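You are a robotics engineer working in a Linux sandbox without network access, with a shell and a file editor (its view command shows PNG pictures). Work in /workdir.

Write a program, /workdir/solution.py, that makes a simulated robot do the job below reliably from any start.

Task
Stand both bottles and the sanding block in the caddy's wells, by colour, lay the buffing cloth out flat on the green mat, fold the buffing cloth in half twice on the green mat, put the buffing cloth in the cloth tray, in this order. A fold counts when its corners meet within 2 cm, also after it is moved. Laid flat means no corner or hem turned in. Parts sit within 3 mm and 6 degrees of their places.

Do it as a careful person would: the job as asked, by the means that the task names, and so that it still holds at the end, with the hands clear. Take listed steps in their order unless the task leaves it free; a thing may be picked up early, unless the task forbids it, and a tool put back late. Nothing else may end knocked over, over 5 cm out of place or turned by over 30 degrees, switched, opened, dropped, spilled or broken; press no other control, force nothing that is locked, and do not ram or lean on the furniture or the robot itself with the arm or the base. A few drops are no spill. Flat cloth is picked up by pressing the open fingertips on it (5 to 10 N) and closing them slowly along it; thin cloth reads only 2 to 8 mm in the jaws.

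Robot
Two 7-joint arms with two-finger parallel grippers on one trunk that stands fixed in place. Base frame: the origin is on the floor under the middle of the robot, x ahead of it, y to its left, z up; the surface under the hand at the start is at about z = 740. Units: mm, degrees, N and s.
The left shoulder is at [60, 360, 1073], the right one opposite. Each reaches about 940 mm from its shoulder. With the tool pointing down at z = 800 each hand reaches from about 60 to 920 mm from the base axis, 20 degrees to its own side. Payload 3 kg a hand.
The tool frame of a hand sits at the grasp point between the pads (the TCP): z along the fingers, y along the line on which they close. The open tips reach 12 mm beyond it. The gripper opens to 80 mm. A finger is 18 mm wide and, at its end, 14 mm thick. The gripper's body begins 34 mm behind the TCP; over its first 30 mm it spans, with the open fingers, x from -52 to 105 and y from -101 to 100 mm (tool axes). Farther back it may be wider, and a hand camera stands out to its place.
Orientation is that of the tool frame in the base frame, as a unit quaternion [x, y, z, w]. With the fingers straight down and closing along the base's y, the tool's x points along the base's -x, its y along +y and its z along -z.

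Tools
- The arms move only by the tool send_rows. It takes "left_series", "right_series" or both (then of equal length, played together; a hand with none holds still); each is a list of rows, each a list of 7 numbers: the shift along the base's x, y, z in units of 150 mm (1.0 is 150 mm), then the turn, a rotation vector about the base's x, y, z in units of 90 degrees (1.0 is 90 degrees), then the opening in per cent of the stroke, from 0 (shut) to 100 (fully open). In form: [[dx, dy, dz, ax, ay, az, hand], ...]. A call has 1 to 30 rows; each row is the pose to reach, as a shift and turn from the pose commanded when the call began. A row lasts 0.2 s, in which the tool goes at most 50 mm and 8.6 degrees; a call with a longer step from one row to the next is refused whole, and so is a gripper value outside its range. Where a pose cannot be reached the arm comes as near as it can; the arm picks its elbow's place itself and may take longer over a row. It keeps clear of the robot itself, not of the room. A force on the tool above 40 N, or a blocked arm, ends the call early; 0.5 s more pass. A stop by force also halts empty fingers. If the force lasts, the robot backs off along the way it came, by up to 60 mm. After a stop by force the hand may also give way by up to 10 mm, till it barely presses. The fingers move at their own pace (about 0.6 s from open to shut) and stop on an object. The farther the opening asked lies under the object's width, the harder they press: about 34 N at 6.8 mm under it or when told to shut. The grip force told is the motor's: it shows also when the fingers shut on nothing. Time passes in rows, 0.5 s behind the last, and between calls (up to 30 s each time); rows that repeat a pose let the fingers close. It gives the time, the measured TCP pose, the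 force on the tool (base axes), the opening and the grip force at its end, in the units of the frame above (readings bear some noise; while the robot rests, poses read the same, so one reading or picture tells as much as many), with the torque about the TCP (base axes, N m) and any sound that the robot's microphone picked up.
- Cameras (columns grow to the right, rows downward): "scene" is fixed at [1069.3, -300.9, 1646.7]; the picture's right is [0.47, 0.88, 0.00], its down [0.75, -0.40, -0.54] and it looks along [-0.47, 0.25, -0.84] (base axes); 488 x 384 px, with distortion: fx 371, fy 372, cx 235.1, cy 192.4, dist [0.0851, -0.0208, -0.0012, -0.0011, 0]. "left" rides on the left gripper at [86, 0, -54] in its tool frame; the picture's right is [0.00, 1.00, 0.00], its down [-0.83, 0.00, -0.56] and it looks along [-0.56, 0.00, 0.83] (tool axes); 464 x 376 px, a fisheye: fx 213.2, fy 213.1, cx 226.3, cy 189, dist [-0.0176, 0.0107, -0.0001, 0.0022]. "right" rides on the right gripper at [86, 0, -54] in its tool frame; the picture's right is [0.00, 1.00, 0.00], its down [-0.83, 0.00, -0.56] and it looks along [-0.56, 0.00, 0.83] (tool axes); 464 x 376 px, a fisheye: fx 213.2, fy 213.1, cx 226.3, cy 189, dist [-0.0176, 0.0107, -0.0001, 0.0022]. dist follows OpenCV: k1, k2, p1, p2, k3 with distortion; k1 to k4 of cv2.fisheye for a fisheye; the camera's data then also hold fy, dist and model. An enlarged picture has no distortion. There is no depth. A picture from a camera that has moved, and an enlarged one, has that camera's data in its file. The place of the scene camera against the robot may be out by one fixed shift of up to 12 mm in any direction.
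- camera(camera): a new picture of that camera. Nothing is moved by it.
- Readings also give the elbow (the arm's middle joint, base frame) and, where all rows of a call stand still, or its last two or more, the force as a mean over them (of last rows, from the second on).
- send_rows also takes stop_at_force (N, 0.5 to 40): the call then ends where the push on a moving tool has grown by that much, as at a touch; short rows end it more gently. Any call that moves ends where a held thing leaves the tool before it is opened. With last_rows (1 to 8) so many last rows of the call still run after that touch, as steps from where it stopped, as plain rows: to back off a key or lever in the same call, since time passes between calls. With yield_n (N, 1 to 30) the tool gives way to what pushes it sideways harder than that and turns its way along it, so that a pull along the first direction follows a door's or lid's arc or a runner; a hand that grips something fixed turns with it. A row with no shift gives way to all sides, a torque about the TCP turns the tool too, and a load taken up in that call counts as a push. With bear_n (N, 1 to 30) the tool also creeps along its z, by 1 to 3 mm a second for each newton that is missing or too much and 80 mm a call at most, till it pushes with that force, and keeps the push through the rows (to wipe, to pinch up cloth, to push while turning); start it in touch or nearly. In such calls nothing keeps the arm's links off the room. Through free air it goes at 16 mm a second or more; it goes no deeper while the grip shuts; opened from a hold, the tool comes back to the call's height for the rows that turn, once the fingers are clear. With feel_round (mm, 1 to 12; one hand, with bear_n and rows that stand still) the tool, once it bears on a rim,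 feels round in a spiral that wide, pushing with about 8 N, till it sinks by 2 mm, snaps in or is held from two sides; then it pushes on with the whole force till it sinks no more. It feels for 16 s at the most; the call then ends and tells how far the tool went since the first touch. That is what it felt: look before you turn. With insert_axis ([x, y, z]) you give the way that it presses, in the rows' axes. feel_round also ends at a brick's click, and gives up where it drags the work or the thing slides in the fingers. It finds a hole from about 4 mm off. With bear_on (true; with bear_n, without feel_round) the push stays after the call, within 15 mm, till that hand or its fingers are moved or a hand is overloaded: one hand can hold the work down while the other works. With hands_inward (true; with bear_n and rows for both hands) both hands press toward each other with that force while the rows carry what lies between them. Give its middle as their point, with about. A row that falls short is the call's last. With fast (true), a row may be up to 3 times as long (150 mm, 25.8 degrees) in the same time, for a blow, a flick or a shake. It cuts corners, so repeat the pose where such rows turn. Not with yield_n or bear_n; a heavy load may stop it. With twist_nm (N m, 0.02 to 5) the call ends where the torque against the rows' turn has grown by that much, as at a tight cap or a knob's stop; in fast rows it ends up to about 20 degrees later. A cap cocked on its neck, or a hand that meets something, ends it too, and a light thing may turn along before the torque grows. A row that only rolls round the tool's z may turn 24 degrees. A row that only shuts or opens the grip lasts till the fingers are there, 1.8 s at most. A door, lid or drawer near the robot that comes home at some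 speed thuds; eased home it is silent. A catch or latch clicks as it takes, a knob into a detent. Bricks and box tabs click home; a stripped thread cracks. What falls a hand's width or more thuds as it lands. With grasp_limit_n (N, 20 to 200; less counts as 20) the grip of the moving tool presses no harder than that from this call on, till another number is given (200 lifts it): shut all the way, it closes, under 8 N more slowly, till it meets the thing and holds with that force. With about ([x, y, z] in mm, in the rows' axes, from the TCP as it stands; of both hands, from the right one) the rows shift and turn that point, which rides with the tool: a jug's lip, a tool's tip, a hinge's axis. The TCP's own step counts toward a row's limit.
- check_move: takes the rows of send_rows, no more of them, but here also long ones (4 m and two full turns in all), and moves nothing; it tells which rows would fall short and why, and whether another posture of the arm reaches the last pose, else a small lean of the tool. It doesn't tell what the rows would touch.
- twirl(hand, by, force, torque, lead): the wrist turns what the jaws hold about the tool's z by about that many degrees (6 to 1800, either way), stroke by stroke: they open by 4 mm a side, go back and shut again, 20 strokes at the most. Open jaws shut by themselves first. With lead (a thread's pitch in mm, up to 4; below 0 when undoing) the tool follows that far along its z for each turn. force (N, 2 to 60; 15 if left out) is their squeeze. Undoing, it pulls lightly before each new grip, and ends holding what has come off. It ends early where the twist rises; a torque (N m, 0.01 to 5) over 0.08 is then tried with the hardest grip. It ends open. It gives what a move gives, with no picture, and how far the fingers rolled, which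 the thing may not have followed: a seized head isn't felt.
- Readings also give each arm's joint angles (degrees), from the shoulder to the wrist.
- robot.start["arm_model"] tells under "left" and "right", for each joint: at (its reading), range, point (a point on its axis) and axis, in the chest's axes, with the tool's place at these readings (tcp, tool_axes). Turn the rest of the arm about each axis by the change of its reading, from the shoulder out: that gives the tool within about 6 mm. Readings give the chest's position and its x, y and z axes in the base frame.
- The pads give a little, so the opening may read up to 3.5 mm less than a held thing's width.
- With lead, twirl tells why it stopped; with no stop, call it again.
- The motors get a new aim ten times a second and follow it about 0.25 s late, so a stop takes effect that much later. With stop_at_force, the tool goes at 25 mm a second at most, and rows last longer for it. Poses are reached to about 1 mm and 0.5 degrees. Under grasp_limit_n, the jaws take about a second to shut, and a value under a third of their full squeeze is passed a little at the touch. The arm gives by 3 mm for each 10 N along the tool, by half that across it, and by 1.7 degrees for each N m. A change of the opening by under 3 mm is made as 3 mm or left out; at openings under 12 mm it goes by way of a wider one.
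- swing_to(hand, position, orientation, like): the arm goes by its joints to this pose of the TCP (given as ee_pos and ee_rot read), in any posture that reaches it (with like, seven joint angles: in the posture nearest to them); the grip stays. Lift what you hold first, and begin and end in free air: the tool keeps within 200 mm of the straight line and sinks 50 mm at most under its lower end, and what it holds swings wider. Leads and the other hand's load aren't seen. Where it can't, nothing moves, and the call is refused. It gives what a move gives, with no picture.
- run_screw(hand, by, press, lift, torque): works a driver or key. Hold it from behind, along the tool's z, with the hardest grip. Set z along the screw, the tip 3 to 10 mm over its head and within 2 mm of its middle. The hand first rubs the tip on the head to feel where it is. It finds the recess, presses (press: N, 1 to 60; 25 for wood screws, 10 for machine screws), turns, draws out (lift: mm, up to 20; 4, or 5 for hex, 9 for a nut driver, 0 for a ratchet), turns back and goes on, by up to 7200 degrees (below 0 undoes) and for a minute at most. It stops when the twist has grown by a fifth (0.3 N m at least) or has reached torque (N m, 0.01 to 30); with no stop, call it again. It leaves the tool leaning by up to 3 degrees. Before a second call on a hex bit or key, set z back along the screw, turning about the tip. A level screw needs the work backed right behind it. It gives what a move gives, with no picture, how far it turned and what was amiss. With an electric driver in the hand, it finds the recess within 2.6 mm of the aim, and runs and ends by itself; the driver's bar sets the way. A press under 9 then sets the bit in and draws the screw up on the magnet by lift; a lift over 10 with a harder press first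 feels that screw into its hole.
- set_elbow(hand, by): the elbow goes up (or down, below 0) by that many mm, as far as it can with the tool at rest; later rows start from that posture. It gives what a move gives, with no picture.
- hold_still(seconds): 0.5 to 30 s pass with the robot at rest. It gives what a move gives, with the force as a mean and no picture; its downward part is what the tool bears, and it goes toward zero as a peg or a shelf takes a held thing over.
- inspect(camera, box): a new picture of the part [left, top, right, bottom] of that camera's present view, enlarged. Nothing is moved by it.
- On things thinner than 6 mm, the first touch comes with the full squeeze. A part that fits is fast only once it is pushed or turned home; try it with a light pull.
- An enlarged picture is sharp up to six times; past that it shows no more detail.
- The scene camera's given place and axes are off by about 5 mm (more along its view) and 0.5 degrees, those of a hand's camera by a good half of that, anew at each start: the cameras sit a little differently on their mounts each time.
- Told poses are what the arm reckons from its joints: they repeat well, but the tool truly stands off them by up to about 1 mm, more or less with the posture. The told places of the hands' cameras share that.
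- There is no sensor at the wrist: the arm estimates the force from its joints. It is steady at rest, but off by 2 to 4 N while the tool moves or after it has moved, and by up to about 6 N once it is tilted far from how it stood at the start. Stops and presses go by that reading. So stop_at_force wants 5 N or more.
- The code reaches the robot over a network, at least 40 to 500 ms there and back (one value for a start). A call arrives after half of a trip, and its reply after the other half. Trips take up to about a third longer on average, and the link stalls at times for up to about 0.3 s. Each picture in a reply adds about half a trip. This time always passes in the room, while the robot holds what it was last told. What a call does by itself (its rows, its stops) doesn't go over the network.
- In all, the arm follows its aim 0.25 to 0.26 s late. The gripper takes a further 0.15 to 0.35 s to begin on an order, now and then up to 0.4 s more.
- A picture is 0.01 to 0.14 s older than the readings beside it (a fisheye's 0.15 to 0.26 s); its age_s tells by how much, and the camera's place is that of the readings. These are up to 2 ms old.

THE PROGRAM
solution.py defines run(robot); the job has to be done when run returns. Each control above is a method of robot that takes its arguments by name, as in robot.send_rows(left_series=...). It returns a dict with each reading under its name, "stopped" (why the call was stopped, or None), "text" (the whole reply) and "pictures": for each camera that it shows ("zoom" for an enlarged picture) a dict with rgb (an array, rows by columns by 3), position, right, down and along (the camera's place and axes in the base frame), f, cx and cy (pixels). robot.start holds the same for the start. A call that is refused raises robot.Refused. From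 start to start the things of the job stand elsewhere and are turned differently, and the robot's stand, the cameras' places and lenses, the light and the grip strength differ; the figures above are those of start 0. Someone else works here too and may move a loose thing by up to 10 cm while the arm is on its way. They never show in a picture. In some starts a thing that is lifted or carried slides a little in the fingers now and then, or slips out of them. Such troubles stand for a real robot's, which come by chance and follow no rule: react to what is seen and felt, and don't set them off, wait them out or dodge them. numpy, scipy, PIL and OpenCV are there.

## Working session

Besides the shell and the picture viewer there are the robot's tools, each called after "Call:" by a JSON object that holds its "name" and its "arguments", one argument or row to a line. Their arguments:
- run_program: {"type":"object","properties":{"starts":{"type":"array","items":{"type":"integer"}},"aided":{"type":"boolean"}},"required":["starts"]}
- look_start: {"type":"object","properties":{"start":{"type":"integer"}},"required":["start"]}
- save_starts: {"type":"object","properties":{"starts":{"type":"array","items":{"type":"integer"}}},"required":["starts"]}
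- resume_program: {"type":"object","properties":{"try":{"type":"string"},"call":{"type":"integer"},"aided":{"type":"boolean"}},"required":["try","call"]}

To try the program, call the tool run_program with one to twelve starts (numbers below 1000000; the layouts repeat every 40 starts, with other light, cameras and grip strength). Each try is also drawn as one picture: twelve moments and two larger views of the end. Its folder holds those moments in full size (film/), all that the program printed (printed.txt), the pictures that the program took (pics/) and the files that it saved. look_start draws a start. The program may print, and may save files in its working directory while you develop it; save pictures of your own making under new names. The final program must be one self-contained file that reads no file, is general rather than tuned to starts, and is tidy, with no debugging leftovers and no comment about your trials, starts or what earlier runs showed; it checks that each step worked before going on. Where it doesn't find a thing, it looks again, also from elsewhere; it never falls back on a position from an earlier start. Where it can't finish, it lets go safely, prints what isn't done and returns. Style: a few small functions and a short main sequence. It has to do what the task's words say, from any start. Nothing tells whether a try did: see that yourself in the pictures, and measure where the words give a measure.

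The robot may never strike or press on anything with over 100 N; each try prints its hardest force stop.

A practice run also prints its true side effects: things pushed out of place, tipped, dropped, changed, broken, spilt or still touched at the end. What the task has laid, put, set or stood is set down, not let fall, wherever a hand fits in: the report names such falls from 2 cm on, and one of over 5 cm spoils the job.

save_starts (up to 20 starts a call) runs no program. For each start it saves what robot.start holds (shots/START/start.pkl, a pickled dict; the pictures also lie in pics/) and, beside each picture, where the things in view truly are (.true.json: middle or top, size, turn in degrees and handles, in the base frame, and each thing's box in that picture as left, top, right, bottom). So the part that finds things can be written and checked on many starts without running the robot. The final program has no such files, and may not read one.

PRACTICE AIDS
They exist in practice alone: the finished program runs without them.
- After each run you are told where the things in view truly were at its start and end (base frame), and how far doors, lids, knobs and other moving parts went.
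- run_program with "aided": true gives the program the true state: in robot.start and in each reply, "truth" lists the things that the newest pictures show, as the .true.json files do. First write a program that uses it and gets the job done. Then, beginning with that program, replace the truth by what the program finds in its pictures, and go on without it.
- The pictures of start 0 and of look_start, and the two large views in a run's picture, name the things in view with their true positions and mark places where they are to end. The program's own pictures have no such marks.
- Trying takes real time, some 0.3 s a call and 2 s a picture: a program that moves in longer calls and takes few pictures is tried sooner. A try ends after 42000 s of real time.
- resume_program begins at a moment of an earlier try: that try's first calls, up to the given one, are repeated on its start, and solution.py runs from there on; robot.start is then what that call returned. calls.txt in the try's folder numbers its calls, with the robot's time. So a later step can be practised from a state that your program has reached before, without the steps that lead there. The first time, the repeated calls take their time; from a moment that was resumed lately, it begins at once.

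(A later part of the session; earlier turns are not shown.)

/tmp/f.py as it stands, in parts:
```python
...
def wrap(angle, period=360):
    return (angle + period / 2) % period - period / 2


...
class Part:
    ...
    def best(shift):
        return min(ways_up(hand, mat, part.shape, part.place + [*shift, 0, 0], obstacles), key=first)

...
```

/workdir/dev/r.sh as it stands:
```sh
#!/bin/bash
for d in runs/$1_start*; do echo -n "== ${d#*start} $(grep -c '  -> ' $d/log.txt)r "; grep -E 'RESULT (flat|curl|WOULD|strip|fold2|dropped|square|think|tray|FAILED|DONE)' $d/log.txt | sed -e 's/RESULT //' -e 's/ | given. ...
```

```bash
cd /workdir && dev/r.sh 198 | cut -c1-900
```

```text
== 166 18r F0.97;FAILED the first fold was not made;F0.97;B 9,-8,10 n83;A 15,2,10;B 6,-0,9;A 12,6,10;f 2.6 2.3 0;SQ 4,-2,11 -10,7,11 -24,-8,26 =29/36~27 n84 et12 es15;WOULD sweep;SQ 6,-4,7 -9,7,8 -16,5,22 =24/28~24 n90 es13;SQ 10,-4,5 -2,6,5 -3,5,18 =16/21~19 n91 es10;T 7,-5,12 -4,5,11 -28,14,10 =39/39~34 n89;WOULD ratchet 0 31;T 14,-10,6 9,-5,9 -4,0,13 =20/21~16 eh8;WOULD ratchet 18 22;T 12,-10,4 2,3,3 -3,1,12 =18/20~17 es7;DONE (18, 20);
== 168 3r F0.97;B 8,-7,2;A 12,8,-3;B 5,-2,1;f 3.1 4.2 30;SQ 2,-5,1 1,-3,8 -12,-6,10 =14/17~19;SQ 12,-3,0 11,-1,5 -1,0,8 =13/15~15;T 6,-2,1 4,-1,7 -19,3,9 =25/26~27;WOULD ratchet 0 25;T 6,-2,1 6,-1,6 -3,-1,9 =9/12~11;DONE (9, 12);
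== 172 4r F0.97;B -6,-4,12;A 9,1,3;B 3,-2,12;A 12,7,1;f 2.9 2.8 30;SQ 1,-4,7 -5,-8,20 -42,-4,8 =43/43~44 n73 es16 eh11;WOULD sweep2;SQ 2,-5,7 -2,-5,14 -26,-2,8 =28/28~41 n79 et15 es21;WOULD sweep2;SQ 1,-5,5 -4,-6,13 -30,0,7 =31/31~43 n78 et15 es23;WOULD ratchet 30 14;SQ 14,-9,1 19,-12,9 2,-9,8 =22/24~26 n84 et21 es32 eh14;SQ 20,-7,0 32,-6,8 16,1,7 =32/33~30 n81 et21 es22;WOULD ratchet 21 30;SQ 20,-6,0 24,12,4 33,-2,14 =33/36~33 n89 eh11;SQ 17,-6,0 16,12,5 18,4,7 =20/21~23 eh12;SQ 17,-6,0 14,13,5 14,4,7 =19/20~19;T 8,-6,2 4,9,6 4,4,12 =16/16~24 eb10;T 7,-8,2 1,7,6 0,0,10 =16/17~22 eb11;T 6,-9,3 -1,5,7 -1,-2,11 =16/16~19 eb10;T 6,-9,3 -2,5,9 -2,-4,11 =16/17~17 eb7;DONE (16, 17);
== 176 4r F0.98;B 6,-8,1;A 10,7,-1;B 3,2,1;f 2.7 11.3 20;SQ 0,-4,1 -5,7,10 -16,4,9 =18/20~18 n93 eh9;SQ 2,-4,1 -3,7,8 -5,4,8 =13/15~12 eh9;T 2,-3,2 -2,6,11 -14,5,9 =18/20~19 n91 eh7;T 2,-3,1 -2,6,10 -4,1,9 =9/13~12;DONE (9, 13);
== 201 4r F0.97;B 2,-7,3;A 3,-1,2;B 3,-1,3;A 9,9,1;f 2.8 11.0 30;SQ 2,-4,1 -9,-5,11 -17,-8,18 =19/26~24 n89 eh9;WOULD sweep;SQ 1,-4,1 -10,-5,10 -15,-6,15 =16/22~22 n90;SQ 3,-2,1 -2,-1,8 -4,-1,14 =7/15~13 n91;T 1,-3,1 -10,-2,8 -23,5,14 =25/28~27 n89 eh10;T 3,-4,1 4,-5,6 0,-2,12 =6/12~12;DONE (6, 12);
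== 203 16r F0.95;B -16,22,-7 n76 et10;A 12,19,0;B -2,8,-3 n79 et14;A 11,14,-2;f 2.6 1.8 30;SQ -3,7,-4 -21,-3,31 -29,-8,11 =30/41~37 n81 et18 es13 eh21;WOULD sweep;SQ 2,3,0 -19,18,21 -20,7,9 =26/34~21 es16 eh13;SQ 7,-1,0 -13,16,20 -7,0,12 =27/34~18 es14 eh12;SQ 10,-3,0 -11,17,19 -6,1,11 =29/35~19 es12 eh13 eb7;SQ 11,-4,0 -9,17,19 -6,2,11 =29/35~18 es10 eh14 eb8;T 8,-0,0 -16,18,20 -19,-1,9 =30/36~28 es15 eh10;WOULD ratchet 0 16;T 14,-2,0 -9,18,19 -7,1,10 =31/36~20 es11 eh11 eb7;FAILED the corners of the folded cloth do not meet;F0.95;B -24,-24,-6 n76 et15 eb11;A 20,9,1 et13;B -21,-7,-1 n82 et17 eb7;A 27,16,0 et13;B -14,-9,0 et15;FAILED a corner of the first fold is tucked under;F0.96;B 4,-17,6;A 22,-19,-6 n83 et16 eb8;B 5,-6,7;A 29,2,-1 et12;B 6,-2,6;A 27,7,-1 et14;f 2.6 2.8 30;SQ 5,-5,6 -20,7,13 -18,6,16 =27/28~24 n84 es9 eh10;WOULD sweep;SQ 5,-6,5 -13,11,9 -13,14,10 =27/27~22 n92 eh8;SQ 
== 204 3r F0.98;B 8,-10,-1;A 9,-13,2;B 5,-4,1;A 15,4,1;f 3.0 2.8 30;SQ 8,-5,4 -5,-6,9 -12,-5,13 =20/22~20 n91;WOULD sweep;SQ 9,-3,5 -5,-5,7 -10,1,12 =19/20~18;SQ 11,-4,3 0,-3,6 -1,1,12 =13/16~14;T 9,-6,4 -8,-13,9 -24,-11,12 =33/34~33 n92;WOULD ratchet 0 28;T 11,-4,5 1,-10,6 1,-4,12 =12/13~15;DONE (12, 13);
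== 205 14r F0.98;B 4,-15,4;A 25,-8,0 et10;B 5,-3,6;A 11,-5,0 et12;f 2.3 2.7 30;SQ -4,4,4 -18,-15,14 -26,-9,27 =27/38~39 n80 es12 eh9;WOULD sweep2;SQ -5,4,4 -10,-10,22 -18,2,12 =18/26~21 n92 es12;SQ -4,4,3 -3,-8,21 -10,4,12 =14/23~14 es12;T -4,4,3 -11,-9,22 -23,5,13 =24/27~25 n93 es12;T -1,3,2 2,-7,19 -5,8,11 =17/20~12 es11 eh7;DONE (17, 20);
== 209 21r F0.96;B -3,-7,3;A 18,11,0 et15;B 2,-2,4;A 15,4,0 et15;f 3.1 9.9 30;SQ 1,-2,4 -24,26,13 -24,-11,29 =38/41~37 n78 et20 es32 eh14;WOULD sweep2;SQ 1,-2,4 -22,26,10 -13,2,15 =37/37~40 n91 es9 eh9;WOULD ratchet 27 22;SQ 4,-5,3 -10,13,17 -6,-8,16 =23/27~19 n91 es10 eh9;SQ 4,-5,3 -10,14,17 -2,-8,17 =23/27~19 n90 es12 eh11;SQ 4,-5,2 -8,15,15 2,-5,18 =23/27~18 n88 es14 eh13;T 5,-9,4 -8,4,22 -2,-20,14 =24/26~24 n90 es18 eh9;T 6,-9,3 -5,12,15 2,-5,19 =23/26~20 n87 es14 eh13;FAILED a corner of the cloth is turned in;F0.96;B -25,-13,0 et12;A 23,24,-2 n80 et16;B 1,-7,1 n82 et12;A 27,33,0 n59 et16;B 2,-6,0 n83 et13;A 27,29,0 n66 et20;FAILED the corners of the first fold do not meet;
== 210 9r F0.98;B 3,-8,2;A 11,6,2;B 5,-2,1;f 3.2 9.4 30;SQ 2,-2,2 -3,-2,9 -22,-5,23 =25/33~32 n82 es8 eh8;WOULD sweep;SQ 2,-2,2 -3,-3,7 -20,-0,21 =23/30~30 n83 es7 eh8;WOULD sweep2;SQ 2,-2,2 -2,-2,7 -21,-4,21 =23/30~30 n83 es8 eh7;SQ 16,-1,0 20,1,3 1,2,20 =20/26~23 n88 eh10;WOULD ratchet 26 30;SQ 17,-2,0 16,6,4 -0,5,20 =18/27~22 n86 eh17;WOULD ratchet 18 22;SQ 18,-1,0 16,6,3 2,4,19 =18/25~20 n86 eh20;FAILED a corner of the cloth is turned in;F0.98;B -1,-2,2;A 12,4,6;B 3,-0,3;A 14,6,8;f 2.5 2.9 30;SQ 2,-2,5 -8,7,3 -14,5,11 =18/19~20 n92 es7 eh9;SQ 7,-5,5 -3,4,1 -1,-1,9 =13/13~13 es9;T 6,-5,8 -3,2,2 -15,1,8 =22/22~22 n93;WOULD ratchet 0 13;T 6,-4,6 -3,2,3 -6,-2,11 =13/14~15;DONE (13, 14);
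== 211 3r F0.97;B -3,-10,2;A 5,0,-1;B 3,-3,0;A 13,9,-4;f 3.0 9.8 30;SQ 2,-5,1 -9,0,4 -15,-2,6 =17/18~18;SQ 3,-5,1 -2,2,3 -4,1,5 =10/11~9;T 0,-5,2 -3,-3,5 -28,5,6 =30/30~27 n93 es8;WOULD ratchet 17 30;T 2,-5,1 2,-1,4 -7,1,4 =11/11~12 et9 es8 eh7;DONE (11, 11);
== 215 10r F0.98;B -4,-11,12;A 10,7,2;B 3,-3,13;f 2.6 3.1 30;SQ 0,-3,14 -2,-8,16 -35,-22,27 =41/49~41 n77 et26 es11 eh9;WOULD sweep2;SQ 2,-4,13 -1,-0,16 -18,-6,21 =20/28~29 n84;WOULD sweep2;SQ 3,-3,13 -0,-1,15 -16,-2,21 =18/26~28 n84;SQ 9,-2,8 7,-0,9 2,-2,20 =9/20~19 n87;T 2,-6,12 5,-7,15 -10,-12,21 =16/26~26 n83;T 5,-5,11 8,-6,14 -2,-5,21 =9/22~22 n84;FAILED a corner of the cloth is turned in;F0.95;B -4,-10,3;A 4,9,-2;B 3,1,0;A 7,12,-3;A 7,7,-1;D 2.0 2.6;B -14,5,0;A 4,18,7;B 4,-1,1;A 11,16,2;A 12,11,2 n85;f 2.6 2.0 30;SQ 4,-1,1 5,12,7 3,-8,11 =20/21~20 n93;WOULD ratchet 11 14;SQ 4,-1,1 6,13,9 1,-4,9 =17/17~19;T 3,-3,1 2,7,8 -4,-11,9 =18/18~18 eh10;DONE (18, 18);
```

```bash
cd /workdir && python3 dev/final.py /tmp/f.py && awk 'length>126 {print NR": "$0}' /tmp/f.py | wc -l; awk 'length>120' /tmp/f.py | wc -l; cat src/c2_parts.py
```

```text
undefined set()
unused ['_', '__init__']
2009 lines; over 130: 19
31
71


# ---------------------------------------------------------------- filling the caddy

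PLAY = 22.0             # by which the open fingers are wider than a part
SKIM, SLIDE = 10.0, 21.0        # room under a carried part: over the bench, and over things, as it may slide in the fingers


def holding(hand, shape, place, yaw, tilt, depth):
    """The pose that holds a part at a place; the fingers tilt about the line on which they close."""
    width = shape.size[1 if shape.round or abs(wrap(yaw - place[3], 180)) < 45 else 0]
    return pose(place, place[2] + shape.top - depth, yaw_for(hand, place, yaw), tilt * way(yaw), width + PLAY)


def easiest(hand, poses, obstacles, failed):
    return min(((awkwardness(hand, q, obstacles) + 40 * sum(norm(q - f) < 15 for f in failed), q) for q in poses), key=first)


def best_grasp(hand, part, seat, obstacles):
    """The cost and the two poses of the best way to take a part and to seat it."""
    shape, options = part.shape, []
    grips = [(range(0, 360, 15), d) for d in (28, 21)] if shape.round else [((0, 180), 9), ((90, 270), 9)]
    for tilt in (0, -12, 12, -24, 24, -36, 36, -45, -54):
        if options and min(o[0] for o in options) < abs(tilt) / 3:
            break
        for rank, (turns, depth) in enumerate(grips):
            (to_take, take), (to_give, give) = (
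                easiest(hand, [holding(hand, shape, p, p[3] + turn, tilt, depth) for turn in turns], obstacles, part.failed)
                for p in (part.place, seat))
            options.append((to_take + to_give + abs(tilt) / 3 + 8 * rank, take, give))
    return min(options, key=lambda o: o[0])


def surroundings(part, parts, caddy, clutter, seated=()):
    """Points over all that stands round a part, with some of the others thought of as seated."""
    others = [p for p in parts if p is not part]
    return np.vstack([clutter] + [put(p.sleeve[1::2], caddy) for p in others]
                     + [put(p.shape.skin, p.seat(caddy) if p in seated else p.place) for p in others])


def next_part(hand, parts, loose, caddy, clutter):
    """Picks the order that leaves the hand most room. Returns its first part with its cost and poses."""
    orders = [[(p, frozenset(order[:i])) for i, p in enumerate(order)] for order in itertools.permutations(loose)]
    plans = {(p, done): best_grasp(hand, p, p.seat(caddy), surroundings(p, parts, caddy, clutter, done))
             for p, done in set(itertools.chain(*orders))}
    order = min(orders, key=lambda steps: sum(plans[s][0] for s in steps))
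    log('order', [(s[0].name, round(plans[s][0])) for s in order])
    return (order[0][0], *plans[order[0]])


def grips(rig, hand, q):
    """Whether the fingers press on a thing as wide as the one that a pose was made for."""
    return abs(rig.opening(hand) + 1 - (q[6] - PLAY)) < 5 and rig.read[hand + '_gripper_force'] > 8


def take_part(rig, hand, mat, part, q):
    """Hovers over a part, makes sure that it is still there, and grips it."""
    rig.move({hand: [changed(q, z=BENCH + 290), changed(q, z=BENCH + 180)]})
    if not rig.move({hand: [changed(q, z=BENCH + part.shape.top + 28)]}, hold=2, exact=True, stop_at_force=12):
        cam = picture(rig, hand)
        score, place = fit_part(cam, part_mask(cam, part.colour, mat), part.shape, part.place)
        turn = 0 if part.shape.round else place[3] - part.place[3]
        log('hover', part.name, (place - part.place).round(1), round(score, 2), q.round())
        dbg_pic(rig, 'hover')
        q = changed(q, xy=put(q[:3] - part.place[:3], [*place[:3], turn])[:2], yaw=q[3] + turn,
                    lean=q[4:6] @ way(q[3]) * way(q[3] + turn))
        if (score > 0.5 and norm(place[:2] - part.place[:2]) < 14
                and not rig.move({hand: [q]}, step=20, exact=True, stop_at_force=10)):
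            rig.grip([hand], [q[6] - PLAY + 4, 0, 0])
            log('grip', rig.opening(hand), rig.read[hand + '_gripper_force'], rig.pos(hand))
            if grips(rig, hand, q):
                return True
            rig.grip([hand], [q[6]])
    part.failed.append(q)
    rig.rise(hand, BENCH + 180)
    return False


def headroom(q, radius, obstacles):
    """How far a hand has to be lifted for itself, and a part that stands within this radius under it, to clear everything."""
    under = obstacles[np.linalg.norm(obstacles[:, :2] - q[:2], axis=1) < radius + 12, 2]
    lift = max([SKIM, *(under - BENCH + SLIDE)])
    while lift < 130 and clearance(changed(q, z=q[2] + lift, gap=q[6] - PLAY), obstacles) < 9:
        lift += 12
    return min(lift, 150)


def carry_way(radius, start, goal, vias, obstacles):
    """Poses that carry a part by way of some points, no higher than what is in the way calls for."""
    corners = np.array([start[:2], *vias, goal[:2]])
    run = np.r_[0, np.cumsum(np.linalg.norm(np.diff(corners, axis=0), axis=1))]
    turns = np.array([(q[3], q[4:6] @ way(q[3])) for q in (start, goal)])
    count, foot = 3 + int(max(norm(turns[1] - turns[0]) / 7, run[-1] / 22)), min(start[2], goal[2])
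    path = [pose([np.interp(t, run, c) for c in corners.T], foot, yaw, tilt * way(yaw), goal[6])
            for t, (yaw, tilt) in zip(np.linspace(0, run[-1], count), np.linspace(*turns, count))]
    lifts = [headroom(q, radius, obstacles) for q in path]
    return [changed(q, z=foot + lift, gap=0) for q, lift in zip(path, ndimage.maximum_filter1d(lifts, 3))]


def take_back(rig, hand, path, start):
    """Carries a part, if it is still held, back along its path and sets it down where it was taken."""
    if rig.opening(hand) > 15:
        reached = np.argmin([norm(q - rig.measured(hand, 0)) for q in path])
        rig.move({hand: [changed(q, z=q[2] + SLIDE) for q in path[reached::-1]]}, step=28, exact=True)
        rig.move({hand: [start]}, step=5, exact=True, stop_at_force=8)


def lower_part(rig, hand, goal):
    """Lowers the held part till it stands. If it meets a rim, tries to either side and then feels round for the hole.
    Tells whether it went down; only one that met no rim may end high, as it may have slid in the fingers."""
    def height():
        return rig.pos(hand)[2] - goal[2]

    if rig.move({hand: [changed(goal, z=goal[2] + 20 + SLIDE, gap=0)]}, step=20, exact=True) or not grips(rig, hand, goal):
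        return False
    rig.move({hand: [changed(goal, z=goal[2] - 2, gap=0)]}, step=3, exact=True, stop_at_force=7)
    log('seat', (rig.pos(hand) - goal[:3]).round(1), rig.read[hand + '_ft_force'])
    met_rim = height() > 13
    for shift in (3.5, -3.5, 0):
        if 2 < height() < (22 if shift else 13) and grips(rig, hand, goal):
            q = changed(rig.measured(hand, 0), z=rig.pos(hand)[2] + 3)
            aside = changed(q, xy=goal[:2] + shift * way(goal[3])) if height() > 13 else q
            rig.move({hand: [q, aside]}, step=3, exact=True)
            rig.move({hand: [changed(aside, z=goal[2] - 2)]}, step=2, exact=True, stop_at_force=7 if height() > 16 else 14)
            log('pushed', (rig.pos(hand) - goal[:3]).round(1))
    if 13 < height() < 26 and grips(rig, hand, goal):
        rig.grip([hand], [0] * 3, bear_n=10, feel_round=6, insert_axis=[0, 0, -1])
        log('felt', (rig.pos(hand) - goal[:3]).round(1))
    return height() <= (2.5 if met_rim else 13)


def release_part(rig, hand, q):
    rig.grip([hand], [min(max(rig.opening(hand), q[6] - PLAY - 3) + 16, 80)])
    rig.rise(hand, max(rig.pos(hand)[2], BENCH + 170))


def seat_part(rig, hand, mat, part, take, give, obstacles):
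    """Takes a part into its well from the side. One that has slid in the fingers or will not go in is stood back
    on the bench. Tells whether it was held all the way."""
    if not take_part(rig, hand, mat, part, take):
        return False
    start, gate = rig.aim[hand], give[:2] + 75 * np.sign(mat.local(give[:2])[1]) * mat.axes[1]
    detour, radius = 90 * left_of(unit(gate - start[:2])), np.linalg.norm(part.shape.body[:, :2], axis=1).max()
    path = min((carry_way(radius, start, give, vias, obstacles) for vias in
                ([], [gate], *([(start[:2] + gate) / 2 + k * detour, gate] for k in (-1, 1)))),
               key=lambda poses: sum(q[2] - start[2] + 10 for q in poses))
    stopped = rig.move({hand: path}, step=28, exact=True)
    log('carried', [int(q[2] - start[2]) for q in path], rig.opening(hand))
    if stopped or not grips(rig, hand, give) or not lower_part(rig, hand, give):
        take_back(rig, hand, path, start)
    kept = grips(rig, hand, give)
    release_part(rig, hand, give)
    return kept


def ways_up(hand, mat, shape, place, obstacles):
    """Costs and poses for taking a fallen part near its top and setting it down upright."""
    xy = place[:2] + (shape.size[0] / 2 - 9) * way(place[3])
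    low, high = shape.top / 2 if len(shape.pieces) > 1 else shape.top - 9, shape.size[0] - 9
    spots = [xy] + [s for s in (xy + 60 * way(a) for a in range(0, 360, 60))
                    if np.linalg.norm(obstacles[:, :2] - s, axis=1).min() > 55 and mat.inset(s) < -20]
    for flip, tilt in itertools.product((1, -1), (10, 20, 28, 36, 45)):
        yaw, gap = place[3] + 90 - 90 * flip, shape.size[1] + PLAY
        after = flip * min(90 - tilt, 62 if high < 50 else 80)
        take = pose(xy, BENCH + low, yaw_for(hand, xy, yaw), -flip * tilt * way(yaw), gap)
        gives = [pose(s, BENCH + high + 1, yaw_for(hand, s, a), after * way(a), gap)
                 for s in spots for a in heading(flip * outward(hand, s)) + np.arange(-60, 61, 20)]
        cost, give = min(((awkwardness(hand, q, obstacles) + max(0, stretch(hand, changed(q, lean=(0, 0))) - ARM_SPAN + 30), q)
                          for q in gives), key=first)
        yield cost + awkwardness(hand, take, obstacles) + 90 - tilt - 0.7 * abs(after), take, give


def stand_up(rig, hand, mat, part, obstacles):
    """Turns a fallen part upright. One that lies where the hand cannot do that is slid toward a better place instead."""
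    def best(shift):
        return min(ways_up(hand, mat, part.shape, part.place + [*shift, 0, 0], obstacles), key=first)

    cost, take, give = best((0, 0))
    log('stand up', round(cost), take.round(), give.round())
    if cost > 200:
        away, rig.obstacles = min(map(way, range(0, 360, 45)), key=lambda w: best(35 * w)[0]), obstacles
        nudge(rig, part.place[:2], away, BENCH + part.shape.top - 3, 35 * away)
        rig.obstacles = NOTHING
        park(rig)
    elif take_part(rig, hand, mat, part, take):
        start = rig.aim[hand]
        path = carry_way(part.shape.size[0], changed(start, z=give[2] + 12), changed(give, z=give[2] + 12), [], obstacles)
        if rig.move({hand: path}, step=28, exact=True):
            take_back(rig, hand, path, start)
        else:
            rig.move({hand: [changed(give, z=give[2] - 3, gap=0)]}, step=5, exact=True, stop_at_force=6)
        log('stood', [int(q[2] - give[2]) for q in path], (rig.pos(hand) - give[:3]).round())
        release_part(rig, hand, give)


def fill_caddy(rig, mat, tray):
    """Stands the three parts in their wells. Returns points all over the filled caddy."""
    side = -np.sign(mat.local(tray.centre)[1])
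    hand, around = 'left' if side > 0 else 'right', mat.at(0, side * 310)
    parts = make_parts()
    loose, seen, misses, calibrated = parts, set(), 0, False
    for attempt in range(24):
        cam = look_over_parts(rig, hand, around, misses + sum(len(p.failed) for p in loose) % 3)
        dbg_pic(rig, 'wide')
        caddy = spot_caddy(cam, parts, around)
        misses += 1
        if misses > 7:
            break
        if caddy is None:
            continue
        around = (mat.at(0, side * 330) + caddy[:2]) / 2
        if not calibrated:
            calibrated = calibrate(rig, hand, parts, caddy)
            cam = remounted(cam, rig.mount[hand])
        caddy, loose = check_caddy(rig, hand, parts, caddy)
        sleeves = np.vstack([put(p.sleeve[1::2], caddy) for p in parts])
        if not loose:
            return np.vstack([put(p.shape.skin, p.place) for p in parts] + [sleeves])
        seen |= {p for p in loose if p not in seen and spot_part(cam, p, caddy, mat, 0.6 if misses < 4 else 0.52)}
        if not seen.issuperset(loose):
            continue
        seen, misses, clutter = set(), 0, spot_clutter(cam, caddy, mat)
        if parts[0] in loose and parts[0].upset:
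            find_block_top(rig, hand, parts[0], attempt < 16)
        rig.settle(hand, ELBOW_IN)
        fallen, upright = ([p for p in loose if p.shape.fallen == state] for state in (True, False))
        part, cost, take, give = next_part(hand, parts, upright, caddy, clutter) if upright else [np.inf] * 4
        if fallen and cost > 100:
            part = fallen[attempt % len(fallen)]
        obstacles = np.vstack([surroundings(part, parts, caddy, clutter), sleeves])
        if part.shape.fallen:
            stand_up(rig, hand, mat, part, obstacles)
        else:
            part.upset |= not seat_part(rig, hand, mat, part, take, give, obstacles)
    raise Failed('not in the caddy: ' + ', '.join(p.name for p in loose))
```

```bash
cd /workdir && cat src/c1_partsee.py; python3 -c "import black" ; python3 -c "import autopep8"; python3 -c "import yapf"; python3 -c "import pycodestyle"
```

```text
# ---------------------------------------------------------------- seeing the caddy and its parts

WELL_FLOOR, WELL_RIM = BENCH + 8, BENCH + 28
PLATE = box_body(190, 72, 0, 8)
ELBOW_IN = 40           # the elbow is swung toward the mat, away from what stands beyond the caddy


class Shape:
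    """One way in which a part can rest: its coloured body, and its convex pieces with 1 for the coloured ones.
    A fallen part has its top toward its own x."""

    def __init__(self, body, pieces=None, fallen=False):
        self.body, self.pieces, self.fallen = body, pieces or [(body, 1)], fallen
        self.size, self.top = np.ptp(body, axis=0), max(p[:, 2].max() for p, _ in self.pieces)
        self.round = len(body) > 8 and not fallen
        if len(body) > 8:
            self.skin = np.vstack([p[1::4] for p, _ in self.pieces] + [body[::6]])
        else:
            self.skin = np.array([(2 * a + b) / 3 for a in body[1::2] for b in body[1::2]])


class Part:
    """A thing for the caddy, with its well's place along the caddy and that well's sleeve."""

    def __init__(self, name, colour, shapes, well, sleeve):
        self.name, self.colour, self.shapes, self.well = name, colour, shapes, well
        self.sleeve = sleeve + [well, 0, 0]
        self.shape, self.place, self.upset, self.failed = shapes[0], None, False, []

    def seat(self, caddy):
        return np.array([*(caddy[:2] + self.well * way(caddy[3])), WELL_FLOOR, caddy[3]])


def bottle(name, colour, width, label, shoulder, well):
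    def lying(points):
        return points[:, ::-1] + [-shoulder / 2, 0, width / 2]

    body = round_body(width, 1, shoulder)
    pieces = [(round_body(width, 0, 31), 1), (round_body(width, 31, label), 0),
              (round_body(width, label, shoulder), 1), (round_body(22, shoulder + 8, shoulder + 24), 0)]
    shapes = [Shape(body, pieces), Shape(lying(body), [(lying(p), c) for p, c in pieces], True)]
    return Part(name, colour, shapes, well, round_body(width + 9.8, 8, 28))


def make_parts():
    block = [Shape(box_body(49.5, 29.5, 0, 46)), Shape(box_body(46, 49.5, 0, 30), fallen=True)]
    return [Part('sanding block', 'yellow', block, -58, box_body(59, 39, 8, 28)),
            bottle('sealant bottle', 'red', 34, 59, 68, 4), bottle('polish bottle', 'green', 44, 64, 76, 62)]


def likeness(cam, mask, pieces):
    """How well a colour's mask agrees with pieces that are put in their places, from 0 to 1."""
    drawn, near = np.zeros((2, *mask.shape), np.uint8)
    for distance, points, shade in sorted(((norm(p.mean(0) - cam['position']), p, c) for p, c in pieces),
                                          key=lambda e: -e[0]):
        hull = cv2.convexHull(np.clip(project(cam, points), -999, 999).round().astype(np.int32))
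        cv2.fillConvexPoly(drawn, hull, shade)
        cv2.polylines(cv2.fillConvexPoly(near, hull, 1), [hull], True, 1, int(12 * cam['f'] / distance) + 1)
    seen = mask & near
    cross = cv2.getStructuringElement(cv2.MORPH_CROSS, (3, 3))
    return float(np.prod([(a & cv2.dilate(b, cross)).sum() / max(a.sum(), 1) for a, b in ((seen, drawn), (drawn, seen))]))


def peaks(image, apart, least):
    """The cells of an image's local maxima, the highest first."""
    cells = zip(*np.nonzero((image == ndimage.maximum_filter(image, apart)) & (image > least)))
    return sorted(cells, key=lambda cell: -image[cell])


def fit_part(cam, mask, shape, guess):
    """The likeness and the place of a part's shape, fitted from a guess: as a whole, or else by a bottle's shoulder."""
    def fitted(body, trust):
        place = fit([(cam, mask, body)], guess, (16, 10, 6, 3))[0]
        return trust * likeness(cam, mask, [(put(p, place), c) for p, c in shape.pieces]), place

    whole = fitted(shape.body, 1)
    return max(whole, fitted(shape.pieces[2][0], 0.9), key=first) if shape.round and whole[0] < 0.7 else whole


def part_mask(cam, colour, mat):
    """Where a part's colour shows. The mat is green too, but of a bluer hue than the bottle."""
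    mask = colour_mask(cam['rgb'], colour)
    rim = project(cam, [[*mat.at(*205 * w / np.abs(w).max()), MAT] for w in map(way, range(0, 360, 15))])
    over = cv2.fillPoly(np.zeros(mask.shape, np.uint8), [np.clip(rim, -9999, 9999).astype(np.int32)], 1) > 0
    if colour != 'green' or (mask & over).sum() < 500:
        return mask
    hue = hsv(cv2.GaussianBlur(cam['rgb'], (0, 0), 1))[0]
    return np.where(over, ndimage.binary_opening(mask & (~over | (hue < np.median(hue[mask & over]) - 7))), mask)


def spot_part(cam, part, caddy, mat, least):
    """Notes where and how a part rests on the bench. Tells whether it was found with at least this likeness."""
    mask = part_mask(cam, part.colour, mat)
    plan = Plan(dict(cam, rgb=mask.astype(np.float32)), caddy, 450, BENCH + 0.6 * part.shapes[0].size[2], 2.0)
    patches = ndimage.binary_fill_holes(plan.rgb > 0.5).astype(np.uint8)
    patches &= 1 - cv2.dilate(cv2.erode(patches, np.ones((35, 35))), np.ones((55, 55)))
    patches = ndimage.binary_opening(patches).astype(np.float32)
    blobs = cv2.GaussianBlur(patches, (0, 0), 9) - cv2.GaussianBlur(patches, (0, 0), 20)
    spots = plan.place([cell[::-1] for cell in peaks(blobs, 15, 0.05)])
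    best = least
    for shape in part.shapes:
        if best > 0.62 and not part.upset:
            break
        turns = (0,) if shape.round else range(0, 360 if len(shape.pieces) > 1 else 180, 45)
        foot = shape.pieces[0][0][:, 0].mean()
        for xy, turn in itertools.product(sorted(spots, key=lambda s: norm(s - caddy[:2]))[:6], turns):
            score, place = fit_part(cam, mask, shape, [*(xy - foot * way(turn)), BENCH, turn])
            score -= max(0, norm(place[:2] - caddy[:2]) - 280) / 700
            if score > best and norm(place[:2] - part.seat(caddy)[:2]) > 35:
                best, part.shape, part.place = score, shape, place
    log('  ', part.name, part.place is not None and part.place.round(1), round(best, 2), part.shape.fallen)
    return best > least


def spot_clutter(cam, caddy, mat):
    """Points over the large dark things beyond the caddy, and a fence before the rest of the bench."""
    plan = Plan(cam, caddy, 480, BENCH, 4.0)
    value = plan.rgb.max(2)
    dark = ndimage.binary_closing((colour_mask(plan.rgb, 'dark') | (value < 0.4 * np.median(value[plan.seen]))) & plan.seen, iterations=2)
    dark = ndimage.binary_dilation(ndimage.binary_opening(dark, iterations=5), iterations=12, mask=dark)
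    dark = ndimage.binary_dilation(dark, iterations=2)
    border = plan.points[(dark & ~ndimage.binary_erosion(dark)).ravel()][::3]
    beyond = mat.axes[1] * np.sign(mat.local(caddy[:2])[1])
    border = border[(border[:, :2] - caddy[:2]) @ beyond > 150]
    fence = [[*(caddy[:2] + u * mat.axes[0] + 305 * beyond), z] for u in range(-480, 481, 40) for z in (900, 1000, 1100)]
    return np.vstack([border + [0, 0, z] for z in (40, 85, 130)] + [fence])


def caddy_views(cams, parts):
    bodies = [('dark', PLATE)] + [(p.colour, p.sleeve) for p in parts]
    return [(cam, colour_mask(cam['rgb'], colour), body) for cam in cams for colour, body in bodies]


def spot_caddy(cam, parts, around):
    """The place of the dark plate that bears the coloured wells, or None."""
    plan = Plan(cam, around, 280, WELL_FLOOR, 3.0)
    cover = plan.seen * np.maximum(colour_mask(plan.rgb, 'dark'),
                                   0.6 * np.max([colour_mask(plan.rgb, p.colour) for p in parts], 0))
    cells = np.stack(np.mgrid[-40:41, -40:41][::-1], -1) * plan.grain
    scores = []
    for turn in range(0, 180, 6):
        inset = Rect((0, 0), turn, np.ptp(PLATE, axis=0)[:2]).inset(cells)
        plate, margin = inset > 0, (inset < -4) & (inset > -20)
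        scores.append(cv2.filter2D(cover, -1, plate / plate.sum() - margin / margin.sum()))
    guesses = [[*plan.place(cell[::-1])[0], BENCH, 6 * np.argmax([s[cell] for s in scores]) + flip]
               for cell in peaks(np.max(scores, 0), 41, 0)[:4] for flip in (0, 180)]
    views = caddy_views([cam], parts)
    place, share, _ = max((fit(views, guess) for guess in guesses), key=lambda f: f[1], default=(None, 0, None))
    log('caddy', place.round(1), round(share, 2), np.max(scores).round(2))
    return place if share > 0.25 else None


def look_over_parts(rig, hand, centre, attempt):
    """A wide picture of the bench round a point; each attempt takes it from another place."""
    out = outward(hand, centre)
    target = centre + (20, 90, -70)[attempt % 3] * out + (0, 60, -60)[attempt % 3] * left_of(out)
    rig.move({hand: [changed(rig.aim[hand], z=max(rig.aim[hand][2], 1050)),
                     view_pose([*target, BENCH], 530, heading(out))]}, hold=1)
    rig.settle(hand, ELBOW_IN)
    return picture(rig, hand, put(box_body(620, 520, 0, 0), [*centre, BENCH, heading(out)]) if attempt < 3 else None)


def look_closely(rig, hand, place, body, turn, lean, distance=280, slant=18):
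    out = outward(hand, place)
    q = view_pose([*place[:2], WELL_RIM], distance, heading(out) - SIDE[hand] * turn, lean * out, slant)
    rig.move({hand: [q]}, hold=2)
    return picture(rig, hand, put(body, place))


def calibrate(rig, hand, parts, caddy):
    """Views the empty caddy from three sides, which tells how the camera sits on the hand."""
    cams = [look_closely(rig, hand, caddy, box_body(220, 100, 0, 30), *view)
            for view in ((150, 28, 260), (80, 10, 220), (0, 0, 280))]
    _, share, mount = fit(caddy_views(cams, parts), caddy, (12, 6, 3, 2), with_mount=True)
    log("calibrated", round(share, 2), mount.round(2))
    if share > 0.6:
        rig.mount[hand] += mount
    return share > 0.6


def check_caddy(rig, hand, parts, caddy):
    """A close look at the caddy. Returns its exact place and the parts that are not in their wells."""
    def seated(part):
        mask, sleeve = colour_mask(cam['rgb'], part.colour), [(put(part.sleeve, caddy), 1)]
        home, perched = (likeness(cam, mask, sleeve + [(put(p + [0, 0, z], part.seat(caddy)), c)
                                                       for p, c in part.shapes[0].pieces]) for z in (0, 20))
        log('   seated?', part.name, round(home, 2), round(perched, 2), round(likeness(cam, mask, sleeve), 2))
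        return home > max(0.5, perched - 0.05, likeness(cam, mask, sleeve))

    cam = look_closely(rig, hand, caddy, box_body(220, 100, 0, 100), 70, 10)
    dbg_pic(rig, 'close')
    caddy = fit(caddy_views([cam], parts), caddy)[0]
    loose = [p for p in parts if not seated(p)]
    caddy = fit(caddy_views([cam], loose), caddy, (4, 2))[0]
    log('close', caddy.round(1), rig.robot.T.get('polishing caddy', {}).get('centre'))
    for part in set(parts) - set(loose):
        part.shape, part.place = part.shapes[0], part.seat(caddy)
    return caddy, loose


def find_block_top(rig, hand, part, insist):
    """Looks round a block that has fallen for the face with the lettering, which is its top.
    Unless it is to insist on that, a block that stands on either end counts as upright."""
    askew = wrap(SIDE[hand] * (heading(outward(hand, part.place)) - part.place[3]) + 90, 90) - 45
    cams = [look_closely(rig, hand, part.place, box_body(80, 80, 0, 50), askew + turn, 0, 230, 34) for turn in (0, 180)]
    dbg_pic(rig, 'blocktop')
    views = [(cam, colour_mask(cam['rgb'], part.colour)) for cam in cams]
    on_end = Shape(box_body(46, 29.5, 0, 49.5), fallen=True)
    (place, _, _), shape = max(((fit([(*v, s.body) for v in views], part.place + [0, 0, 0, turn]), s)
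                                for s in part.shapes + [on_end] for turn in (0, 90)), key=lambda f: f[0][1])
    grid = np.stack(np.mgrid[-0.35:0.35:30j, -0.35:0.35:30j], -1).reshape(-1, 2)
    ink = {}
    for axis, sign, turn in ((2, 1, None), (0, 1, 0), (1, 1, 90), (0, -1, 180), (1, -1, 270)):
        face = put((np.insert(grid, axis, sign / 2, 1) + [0, 0, 0.5]) * shape.size, place)
        normal = face.mean(0) - put(shape.body, place).mean(0)
        cam = max(cams, key=lambda c: unit(c['position'] - face.mean(0)) @ normal)
        shade = ndimage.map_coordinates(cam['rgb'][..., 0].astype(float), project(cam, face).T[::-1], order=1)
        ink[turn] = np.mean(shade < 0.62 * np.median(shade))
    turn = max(ink, key=ink.get)
    log('ink', {k: round(float(v), 3) for k, v in ink.items()}, shape.size, place.round())
    if (turn is None and ink[turn] > 0.01) or (shape is part.shapes[0] and not insist):
        part.shape, part.place = part.shapes[0], place
    elif ink[turn] <= 0.01:
        part.shape, part.place = Shape(shape.body, fallen=True), place
    else:
        part.shape, part.place = on_end if shape.top > 40 else shape, place + [0, 0, 0, turn]Traceback (most recent call last):
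  File "<string>", line 1, in <module>
    import black
ModuleNotFoundError: No module named 'black'
Traceback (most recent call last):
  File "<string>", line 1, in <module>
    import autopep8
ModuleNotFoundError: No module named 'autopep8'
Traceback (most recent call last):
  File "<string>", line 1, in <module>
    import yapf
ModuleNotFoundError: No module named 'yapf'
Traceback (most recent call last):
  File "<string>", line 1, in <module>
    import pycodestyle
ModuleNotFoundError: No module named 'pycodestyle'
```

```bash
cd /workdir && cp -r src src_bak199 && awk 'length>120 {print length": "$0}' /tmp/f.py | cut -c1-175
```

```text
125:     return float(min(body_height(q), (np.linalg.norm(np.maximum(outside, 0), axis=2) + np.minimum(outside.max(2), 0)).min()))
122:     return [*((q[:3] - position) / 150).tolist(), *((tool_rot(q) * rotation.inv()).as_rotvec(degrees=True) / 90).tolist(),
125:         return (hue > np.minimum(16 + 28 * val, 33)) & (hue < 70) & (sat > np.clip(1.5 - hue / 50, 0.35, 0.72)) & (val > 0.1)
123:     """Finds the mat and the tray from high above. A tray that the cloth hides is taken to stand where it was last seen."""
122:     return float(np.prod([(a & cv2.dilate(b, cross)).sum() / max(a.sum(), 1) for a, b in ((seen, drawn), (drawn, seen))]))
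138:     dark = ndimage.binary_closing((colour_mask(plan.rgb, 'dark') | (value < 0.4 * np.median(value[plan.seen]))) & plan.seen, iterations=2)
121:     fence = [[*(caddy[:2] + u * mat.axes[0] + 305 * beyond), z] for u in range(-480, 481, 40) for z in (900, 1000, 1100)]
124: SKIM, SLIDE = 10.0, 21.0        # room under a carried part: over the bench, and over things, as it may slide in the fingers
125:     return min(((awkwardness(hand, q, obstacles) + 40 * sum(norm(q - f) < 15 for f in failed), q) for q in poses), key=first)
124:                 easiest(hand, [holding(hand, shape, p, p[3] + turn, tilt, depth) for turn in turns], obstacles, part.failed)
126:     """How far a hand has to be lifted for itself, and a part that stands within this radius under it, to clear everything."""
123:     if rig.move({hand: [changed(goal, z=goal[2] + 20 + SLIDE, gap=0)]}, step=20, exact=True) or not grips(rig, hand, goal):
123:             rig.move({hand: [changed(aside, z=goal[2] - 2)]}, step=2, exact=True, stop_at_force=7 if height() > 16 else 14)
127:         cost, give = min(((awkwardness(hand, q, obstacles) + max(0, stretch(hand, changed(q, lean=(0, 0))) - ARM_SPAN + 30), q)
121:     """Turns a fallen part upright. One that lies where the hand cannot do that is slid toward a better place instead."""
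122:         path = carry_way(part.shape.size[0], changed(start, z=give[2] + 12), changed(give, z=give[2] + 12), [], obstacles)
124:     labels, count = ndimage.label(ndimage.binary_closing(ndimage.binary_opening(orange > 0.62, iterations=2), iterations=5))
122:         self.doubt = min(60, 2 * max(0, abs(self.angle - 90) - 6, sharpness - 105) + 600 * max(0, 0.92 - min(self.light)))
129:         fine, broad = (cv2.GaussianBlur(green * inner, (0, 0), s) / (cv2.GaussianBlur(inner, (0, 0), s) + 1e-6) for s in (2, 25))
124:         gain, weight = (40 * (OUT > flatter.hem - 3), np.interp(OUT - flatter.hem, (4, 28), (1, 0))) if flatter else (25, 1)
139:         self.between = (steps == ndimage.maximum_filter1d(steps, 5, axis=0)) & (steps > 0.03) & (OUT > self.hem + 3) & (OUT < self.rim - 1)
121:         edges = np.maximum(np.maximum.accumulate(tips[..., 1:] - np.abs(ACROSS[k] - tips[..., :1]), axis=1), self.hem[k])
123:         hem = rays[np.abs(seen[..., 1] - np.interp(seen[..., 0], ACROSS, flat.hem)).argmin(0), range(len(hem))] - [0, 0, 2]
124:     return guesses + RANDOM.normal(size=(*shape[:2], 3)) * np.c_[list(spreads)] * RANDOM.choice([0.8, 0.8, 0.8, 1.8], shape)
131:     """Takes hands that press on the cloth through poses, counted from where they are. The fingers lag, so they are a row ahead."""
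123:     """Sets the inner fingertip of each hand on the cloth and the outer one beside its edge. Returns the cloth's depths."""
131:     slide(rig, {h: [scooping(q, inward, depths[h], g) for g in np.linspace(gap, 12, int(gap / 4))] for h, q in spots.items()}, 1.5)
134:         path = [resting(tipped(changed(q, xy=xy - gap / 2 * inward, gap=gap), -2.3 * inward), MAT) for gap in np.linspace(12, 78, 10)]
130:         return max(awkwardness(hand, p, rig.obstacles) for p in path[::3]) + abs(lean) + 5 * (hand != nearer_hand(xy)), hand, path
123:     cost, hand, path = min(itertools.starmap(sweep, itertools.product(HANDS, (90, -90), (0, 15, -15, 30, -30))), key=first)
139:         slide(rig, {hand: [changed(q, xy=start + t * stroke, z=q[2] + up) for start, stroke, up in ((xy, firm, 0), (xy + firm, light, 2.5))
123:                 rig.move({h: [changed(rig.aim[h], xy=rig.pos(h)[:2] + [0, 70 * SIDE[h]], z=rig.pos(h)[2])] for h in HANDS})
126:         yield Hem(side, 1 - 2 * k, length, False, 200 + 2 * bulge + 200 * shade + 1.5 * max(0, 380 - norm(corner.tip - held)))
125:     """The cost and the poses, if there are any, of a scoop with both hands at a hem; they tilt along it where that helps."""
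121:     for hem in itertools.chain(likely_hems(view, Quad(view.outline)), () if held is None else trailing_hems(view, held)):
121:     """Lays a cloth that hangs by its hem, from the lower edge on. Dragging that edge unrolls what is tucked under it."""
126:     for angle, u, v, drag in itertools.product(mat.angle + np.arange(30, 151, 15), (0, -15, -30), (-35, 0, 35), (10, 35, 70)):
136:             yield edge_cost(mat, mat.at(u, v), angle) + 0.5 * (70 - drag), (mat.at(u, v), hem.facing * left_of(way(angle)), angle, drag)
128:     for angle, u, v in itertools.product(mat.angle + np.array([75, 90, 105]), (0, -15, -35, -110, -140), (-50, -25, 0, 25, 50)):
126:     """Ways to lay the cloth by part of a hem so that the held corner's other hem, which hangs straight, can be taken next."""
149:             yield cost + 40 * (side != hem.facing), (mat.at(u, v) + (HALF - norm(hem.tip - hem.middle)) * out, side * left_of(way(angle)), angle, 25)
121:     for side, (run, slant, length, chance) in itertools.product((1, -1), ((-190, 45, 130, 0.4), (190, 165, CLOTH, 0.2))):
129:         cost += chance * hem_grasp(mat, obstacles, middle, side * np.sign(run) * left_of(along), min(length - 2 * END, WIDTH))[0]
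124:     """Places for a pinch at the corners of the outline, with the way inward and a cost. Far and thin corners cost least."""
127:         yield c.tip + inset * c.inward, c.inward, max(0, c.sharpness - 90) - norm(c.tip - view.centre) - 300 * np.mean(c.light)
122:                           (resting(pose(xy, 0, yaw, tilt * way(yaw), TIP_GAP), MAT) for tilt in (0, 20, -20))), key=first)
130:     found = [(c, quad.inward(c)) for c, d in zip(quad.corners, distances) if d.min() > 8 and curls[d < d.min() + 14].max() > 0.17]
133:         a, b = (view.outline[np.linalg.norm(view.outline - p, axis=1).argmin()] for p in c[[0, 3]] + share * (c[[1, 2]] - c[[0, 3]]))
132:         return 170 * sum(norm(xy[:2] - m[:2]) < 45 for m in missed) + (0 if corner is None or by_tip else 9 * norm(xy[:2] - corner))
144:         cost, hem = min(((c + penalty(h.middle), h) for c, h in hem_options(mat, view, obstacles, drawn_to)), key=first, default=(np.inf, None))
125:             hand, spot, path = min(tip_options(mat, view, obstacles, lane, by_tip), key=lambda o: o[0] + penalty(o[1][1]))[1]
151:                 lays = itertools.chain(square_lays(mat, hem), ((c + (600 if hem.facing > 0 else 120), lay) for c, lay in turning_lays(mat, obstacles)))
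124:         return (sum(end_over_end(obstacles, start + error + end, start + error - end)[0] for error in ((10, -15), (10, 15)))
127:                 for u in (-168, -181) for v in range(-40, 41, 16) for turn in range(0, 25, 6)), key=lambda place: cost(*place))
121:     (_, spots), middle = min(((hem_grasp(mat, rig.obstacles, m, unit(sheet.centre - m), WIDTH), m) for m in sheet.middles
139:     lift = zigzag(middle, facing, [(60, 150)]) + swing(middle + 90 * inward, facing, start - 66 * way(angle - 90), angle, MAT + 315, WIDTH)
139:     require(spots and scoop(rig, at_edge(spots, sheet.outline, inward, FOLD_GAP), inward, HEM_DEPTH, FOLD_GAP) and carry(rig, lift, hold=5)
146:             and carry(rig, zigzag(start, angle, ((-66, 270), (210, 130), (170, 108), (120, 78))), step=22, hold=1), 'the first fold was not made')
123:         left, right = (corner_near(rig, h, mat, start + SIDE[h] * HALF * way(angle), way(angle + 90), SIDE[h] * way(angle))
123:     """Grips both layers at an end by their faces. The hand at the crease goes first and raises the edge for the other one.
128:     raised = {far: changed(spots[far], xy=spots[far][:2] + 12 * inward + 13 * unit((spots[near] - spots[far])[:2]), z=MAT + 52),
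136:     rig.move({h: [changed(q, xy=q[:2] + onward * inward, z=q[2] + up, gap=30) for up in (5, 90)] for h, q in path[-1].items()}, step=10)
140:     spots = at_edge({hand: pose(middle, MAT + 17, yaw_for(hand, middle, heading(lead) + 90, 180), gap=0)}, square.outline, -lead, SPINE_GAP)
128:     path = [changed(q, z=830)] + [changed(q, xy=tray.at(u, SIDE[hand] * v), z=z, yaw=q[3] + wrap(heading(into) - heading(lead)))
124:                                   for u, v, z in ((-8, -110, 830), (22, 15, 830), (31, 48, 800), (36, 68, TRAY_FLOOR + 20))]
138:                 require(norm(shift) < 10 + rig.slack and apart(ends[k][..., :2]).mean() < 20, 'the corners of the first fold do not meet')
122:     """The firm stroke, and the light one after it, that bring the corners closest together: how wide apart they would be,
138:         elif attempt == 7 or np.percentile(apart(guesses), 80) < min(15 + 1.5 * attempt, 18.5) or gap > apart(guesses[:150]).mean() - 0.7:
121:             nudge(rig, stack.top[:2] + (26 + norm(firm) / 3) * inward - firm[:2] / 2, inward, floor, firm[:2], light[:2])
130:     """Puts the folded cloth in the tray, and sets its corners right again. The lower ones keep their place against the crease."""
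128:     rim = [[*tray.at(*p), TRAY_RIM] for t in np.linspace(-105, 105, 15) for edge in (-105, 105) for p in ((t, edge), (edge, t))]
```

```bash
cd /workdir && cat > dev/wrap.py <<'E'
"""wrap the long lines of src/*.py"""
import ast,glob,io,re,sys,textwrap,tokenize
W=120
def toks(s):
    st=[];prev=None
    for t in tokenize.generate_tokens(io.StringIO(s).readline):
        if t.type in (tokenize.NL,tokenize.INDENT,tokenize.DEDENT): continue
        if t.type==tokenize.OP and t.string in ')]}': st=st[:-1]; yield t,prev,st+[None]
        else: yield t,prev,st
        if t.type==tokenize.OP and t.string in '([{': st=st+[t]
        prev=t
def realign(s):
    while True:
        L=s.split('\n')
        for t,prev,st in toks(s):
            if st and st[-1] and prev.end[0]<t.start[0] and not L[st[-1].start[0]-1][st[-1].end[1]:].strip()=='' and t.start[1]!=st[-1].end[1]:
                L[t.start[0]-1]=' '*st[-1].end[1]+L[t.start[0]-1].lstrip(); break
        else: return s
        s='\n'.join(L)
def debug(l): return re.match(r'\s*(log|dbg\w*)\(',l)
def strip_doc(s):
    t=ast.parse(s)
    for n in ast.walk(t):
        if isinstance(n,ast.Constant) and isinstance(n.value,str): n.value=' '.join(n.value.split())
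    return ast.dump(t)
for f in sorted(glob.glob('src/*.py')):
    s=s0=open(f).read(); L=s.split('\n')
    docs=[n.body[0] for n in ast.walk(ast.parse(s)) if isinstance(n,(ast.FunctionDef,ast.ClassDef)) and ast.get_docstring(n)]
    for d in sorted(docs,key=lambda d:-d.lineno):
        part=L[d.lineno-1:d.end_lineno]
        if max(map(len,part))>W:
            text=' '.join(' '.join(part).split()); ind=' '*d.col_offset
            n=len(textwrap.wrap(text,W,initial_indent=ind,subsequent_indent=ind))
            L[d.lineno-1:d.end_lineno]=next(w for k in range(100,W+1) for w in [textwrap.wrap(text,k,initial_indent=ind,subsequent_indent=ind)] if len(w)==n)
    s='\n'.join(L); skip=set()
    while True:
        L=s.split('\n'); long=[i for i,l in enumerate(L) if len(l)>W and not debug(l) and l not in skip]
        if not long: break
        i=long[0]; l=L[i]; best=None
        for t,prev,st in toks(s):
            if t.start[0]==i+1 and prev.end[0]==i+1 and st and st[-1] and l[t.start[1]-1]==' ':
                kind=0 if t.string in('for','and','or') else 1 if prev.string==',' or t.string=='if' else 2 if t.string in('+','-','&','|','else') else None
                if kind is None: continue
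                if kind==1 and re.search(r'(for|lambda) [\w, ]*$',l[:t.start[1]]): continue
                a,b=l[:t.start[1]].rstrip(),' '*st[-1].end[1]+l[t.start[1]:]
                if max(len(a),len(b))<=W:
                    c=30*len(st)+9*kind+0.5*st[-1].end[1]+0.08*abs(len(a)-len(b))
                    if best is None or c<best[0]: best=(c,a,b)
        if best is None or len(best[2])-len(best[2].lstrip())>52: skip.add(l); print('LEFT',f,l.strip()); continue
        L[i:i+1]=best[1:]; s=realign('\n'.join(L))
    assert strip_doc(s)==strip_doc(s0)
    if len(sys.argv)>1: open(f,'w').write(s)
E
python3 dev/wrap.py
```

```text
LEFT src/c2_parts.py SKIM, SLIDE = 10.0, 21.0        # room under a carried part: over the bench, and over things, as it may slide in the fingers
LEFT src/d1_clothsee.py labels, count = ndimage.label(ndimage.binary_closing(ndimage.binary_opening(orange > 0.62, iterations=2), iterations=5))
LEFT src/d2_stack.py self.between = (steps == ndimage.maximum_filter1d(steps, 5, axis=0)) & (steps > 0.03) & (OUT > self.hem + 3) & (OUT < self.rim - 1)
LEFT src/d2_stack.py return guesses + RANDOM.normal(size=(*shape[:2], 3)) * np.c_[list(spreads)] * RANDOM.choice([0.8, 0.8, 0.8, 1.8], shape)
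LEFT src/f_spread.py yield cost + 40 * (side != hem.facing), (mat.at(u, v) + (HALF - norm(hem.tip - hem.middle)) * out, side * left_of(way(angle)), angle, 25)
LEFT src/f_spread.py yield c.tip + inset * c.inward, c.inward, max(0, c.sharpness - 90) - norm(c.tip - view.centre) - 300 * np.mean(c.light)
LEFT src/f_spread.py lays = itertools.chain(square_lays(mat, hem), ((c + (600 if hem.facing > 0 else 120), lay) for c, lay in turning_lays(mat, obstacles)))
LEFT src/g_fold.py lift = zigzag(middle, facing, [(60, 150)]) + swing(middle + 90 * inward, facing, start - 66 * way(angle - 90), angle, MAT + 315, WIDTH)
LEFT src/g_fold.py elif attempt == 7 or np.percentile(apart(guesses), 80) < min(15 + 1.5 * attempt, 18.5) or gap > apart(guesses[:150]).mean() - 0.7:
```

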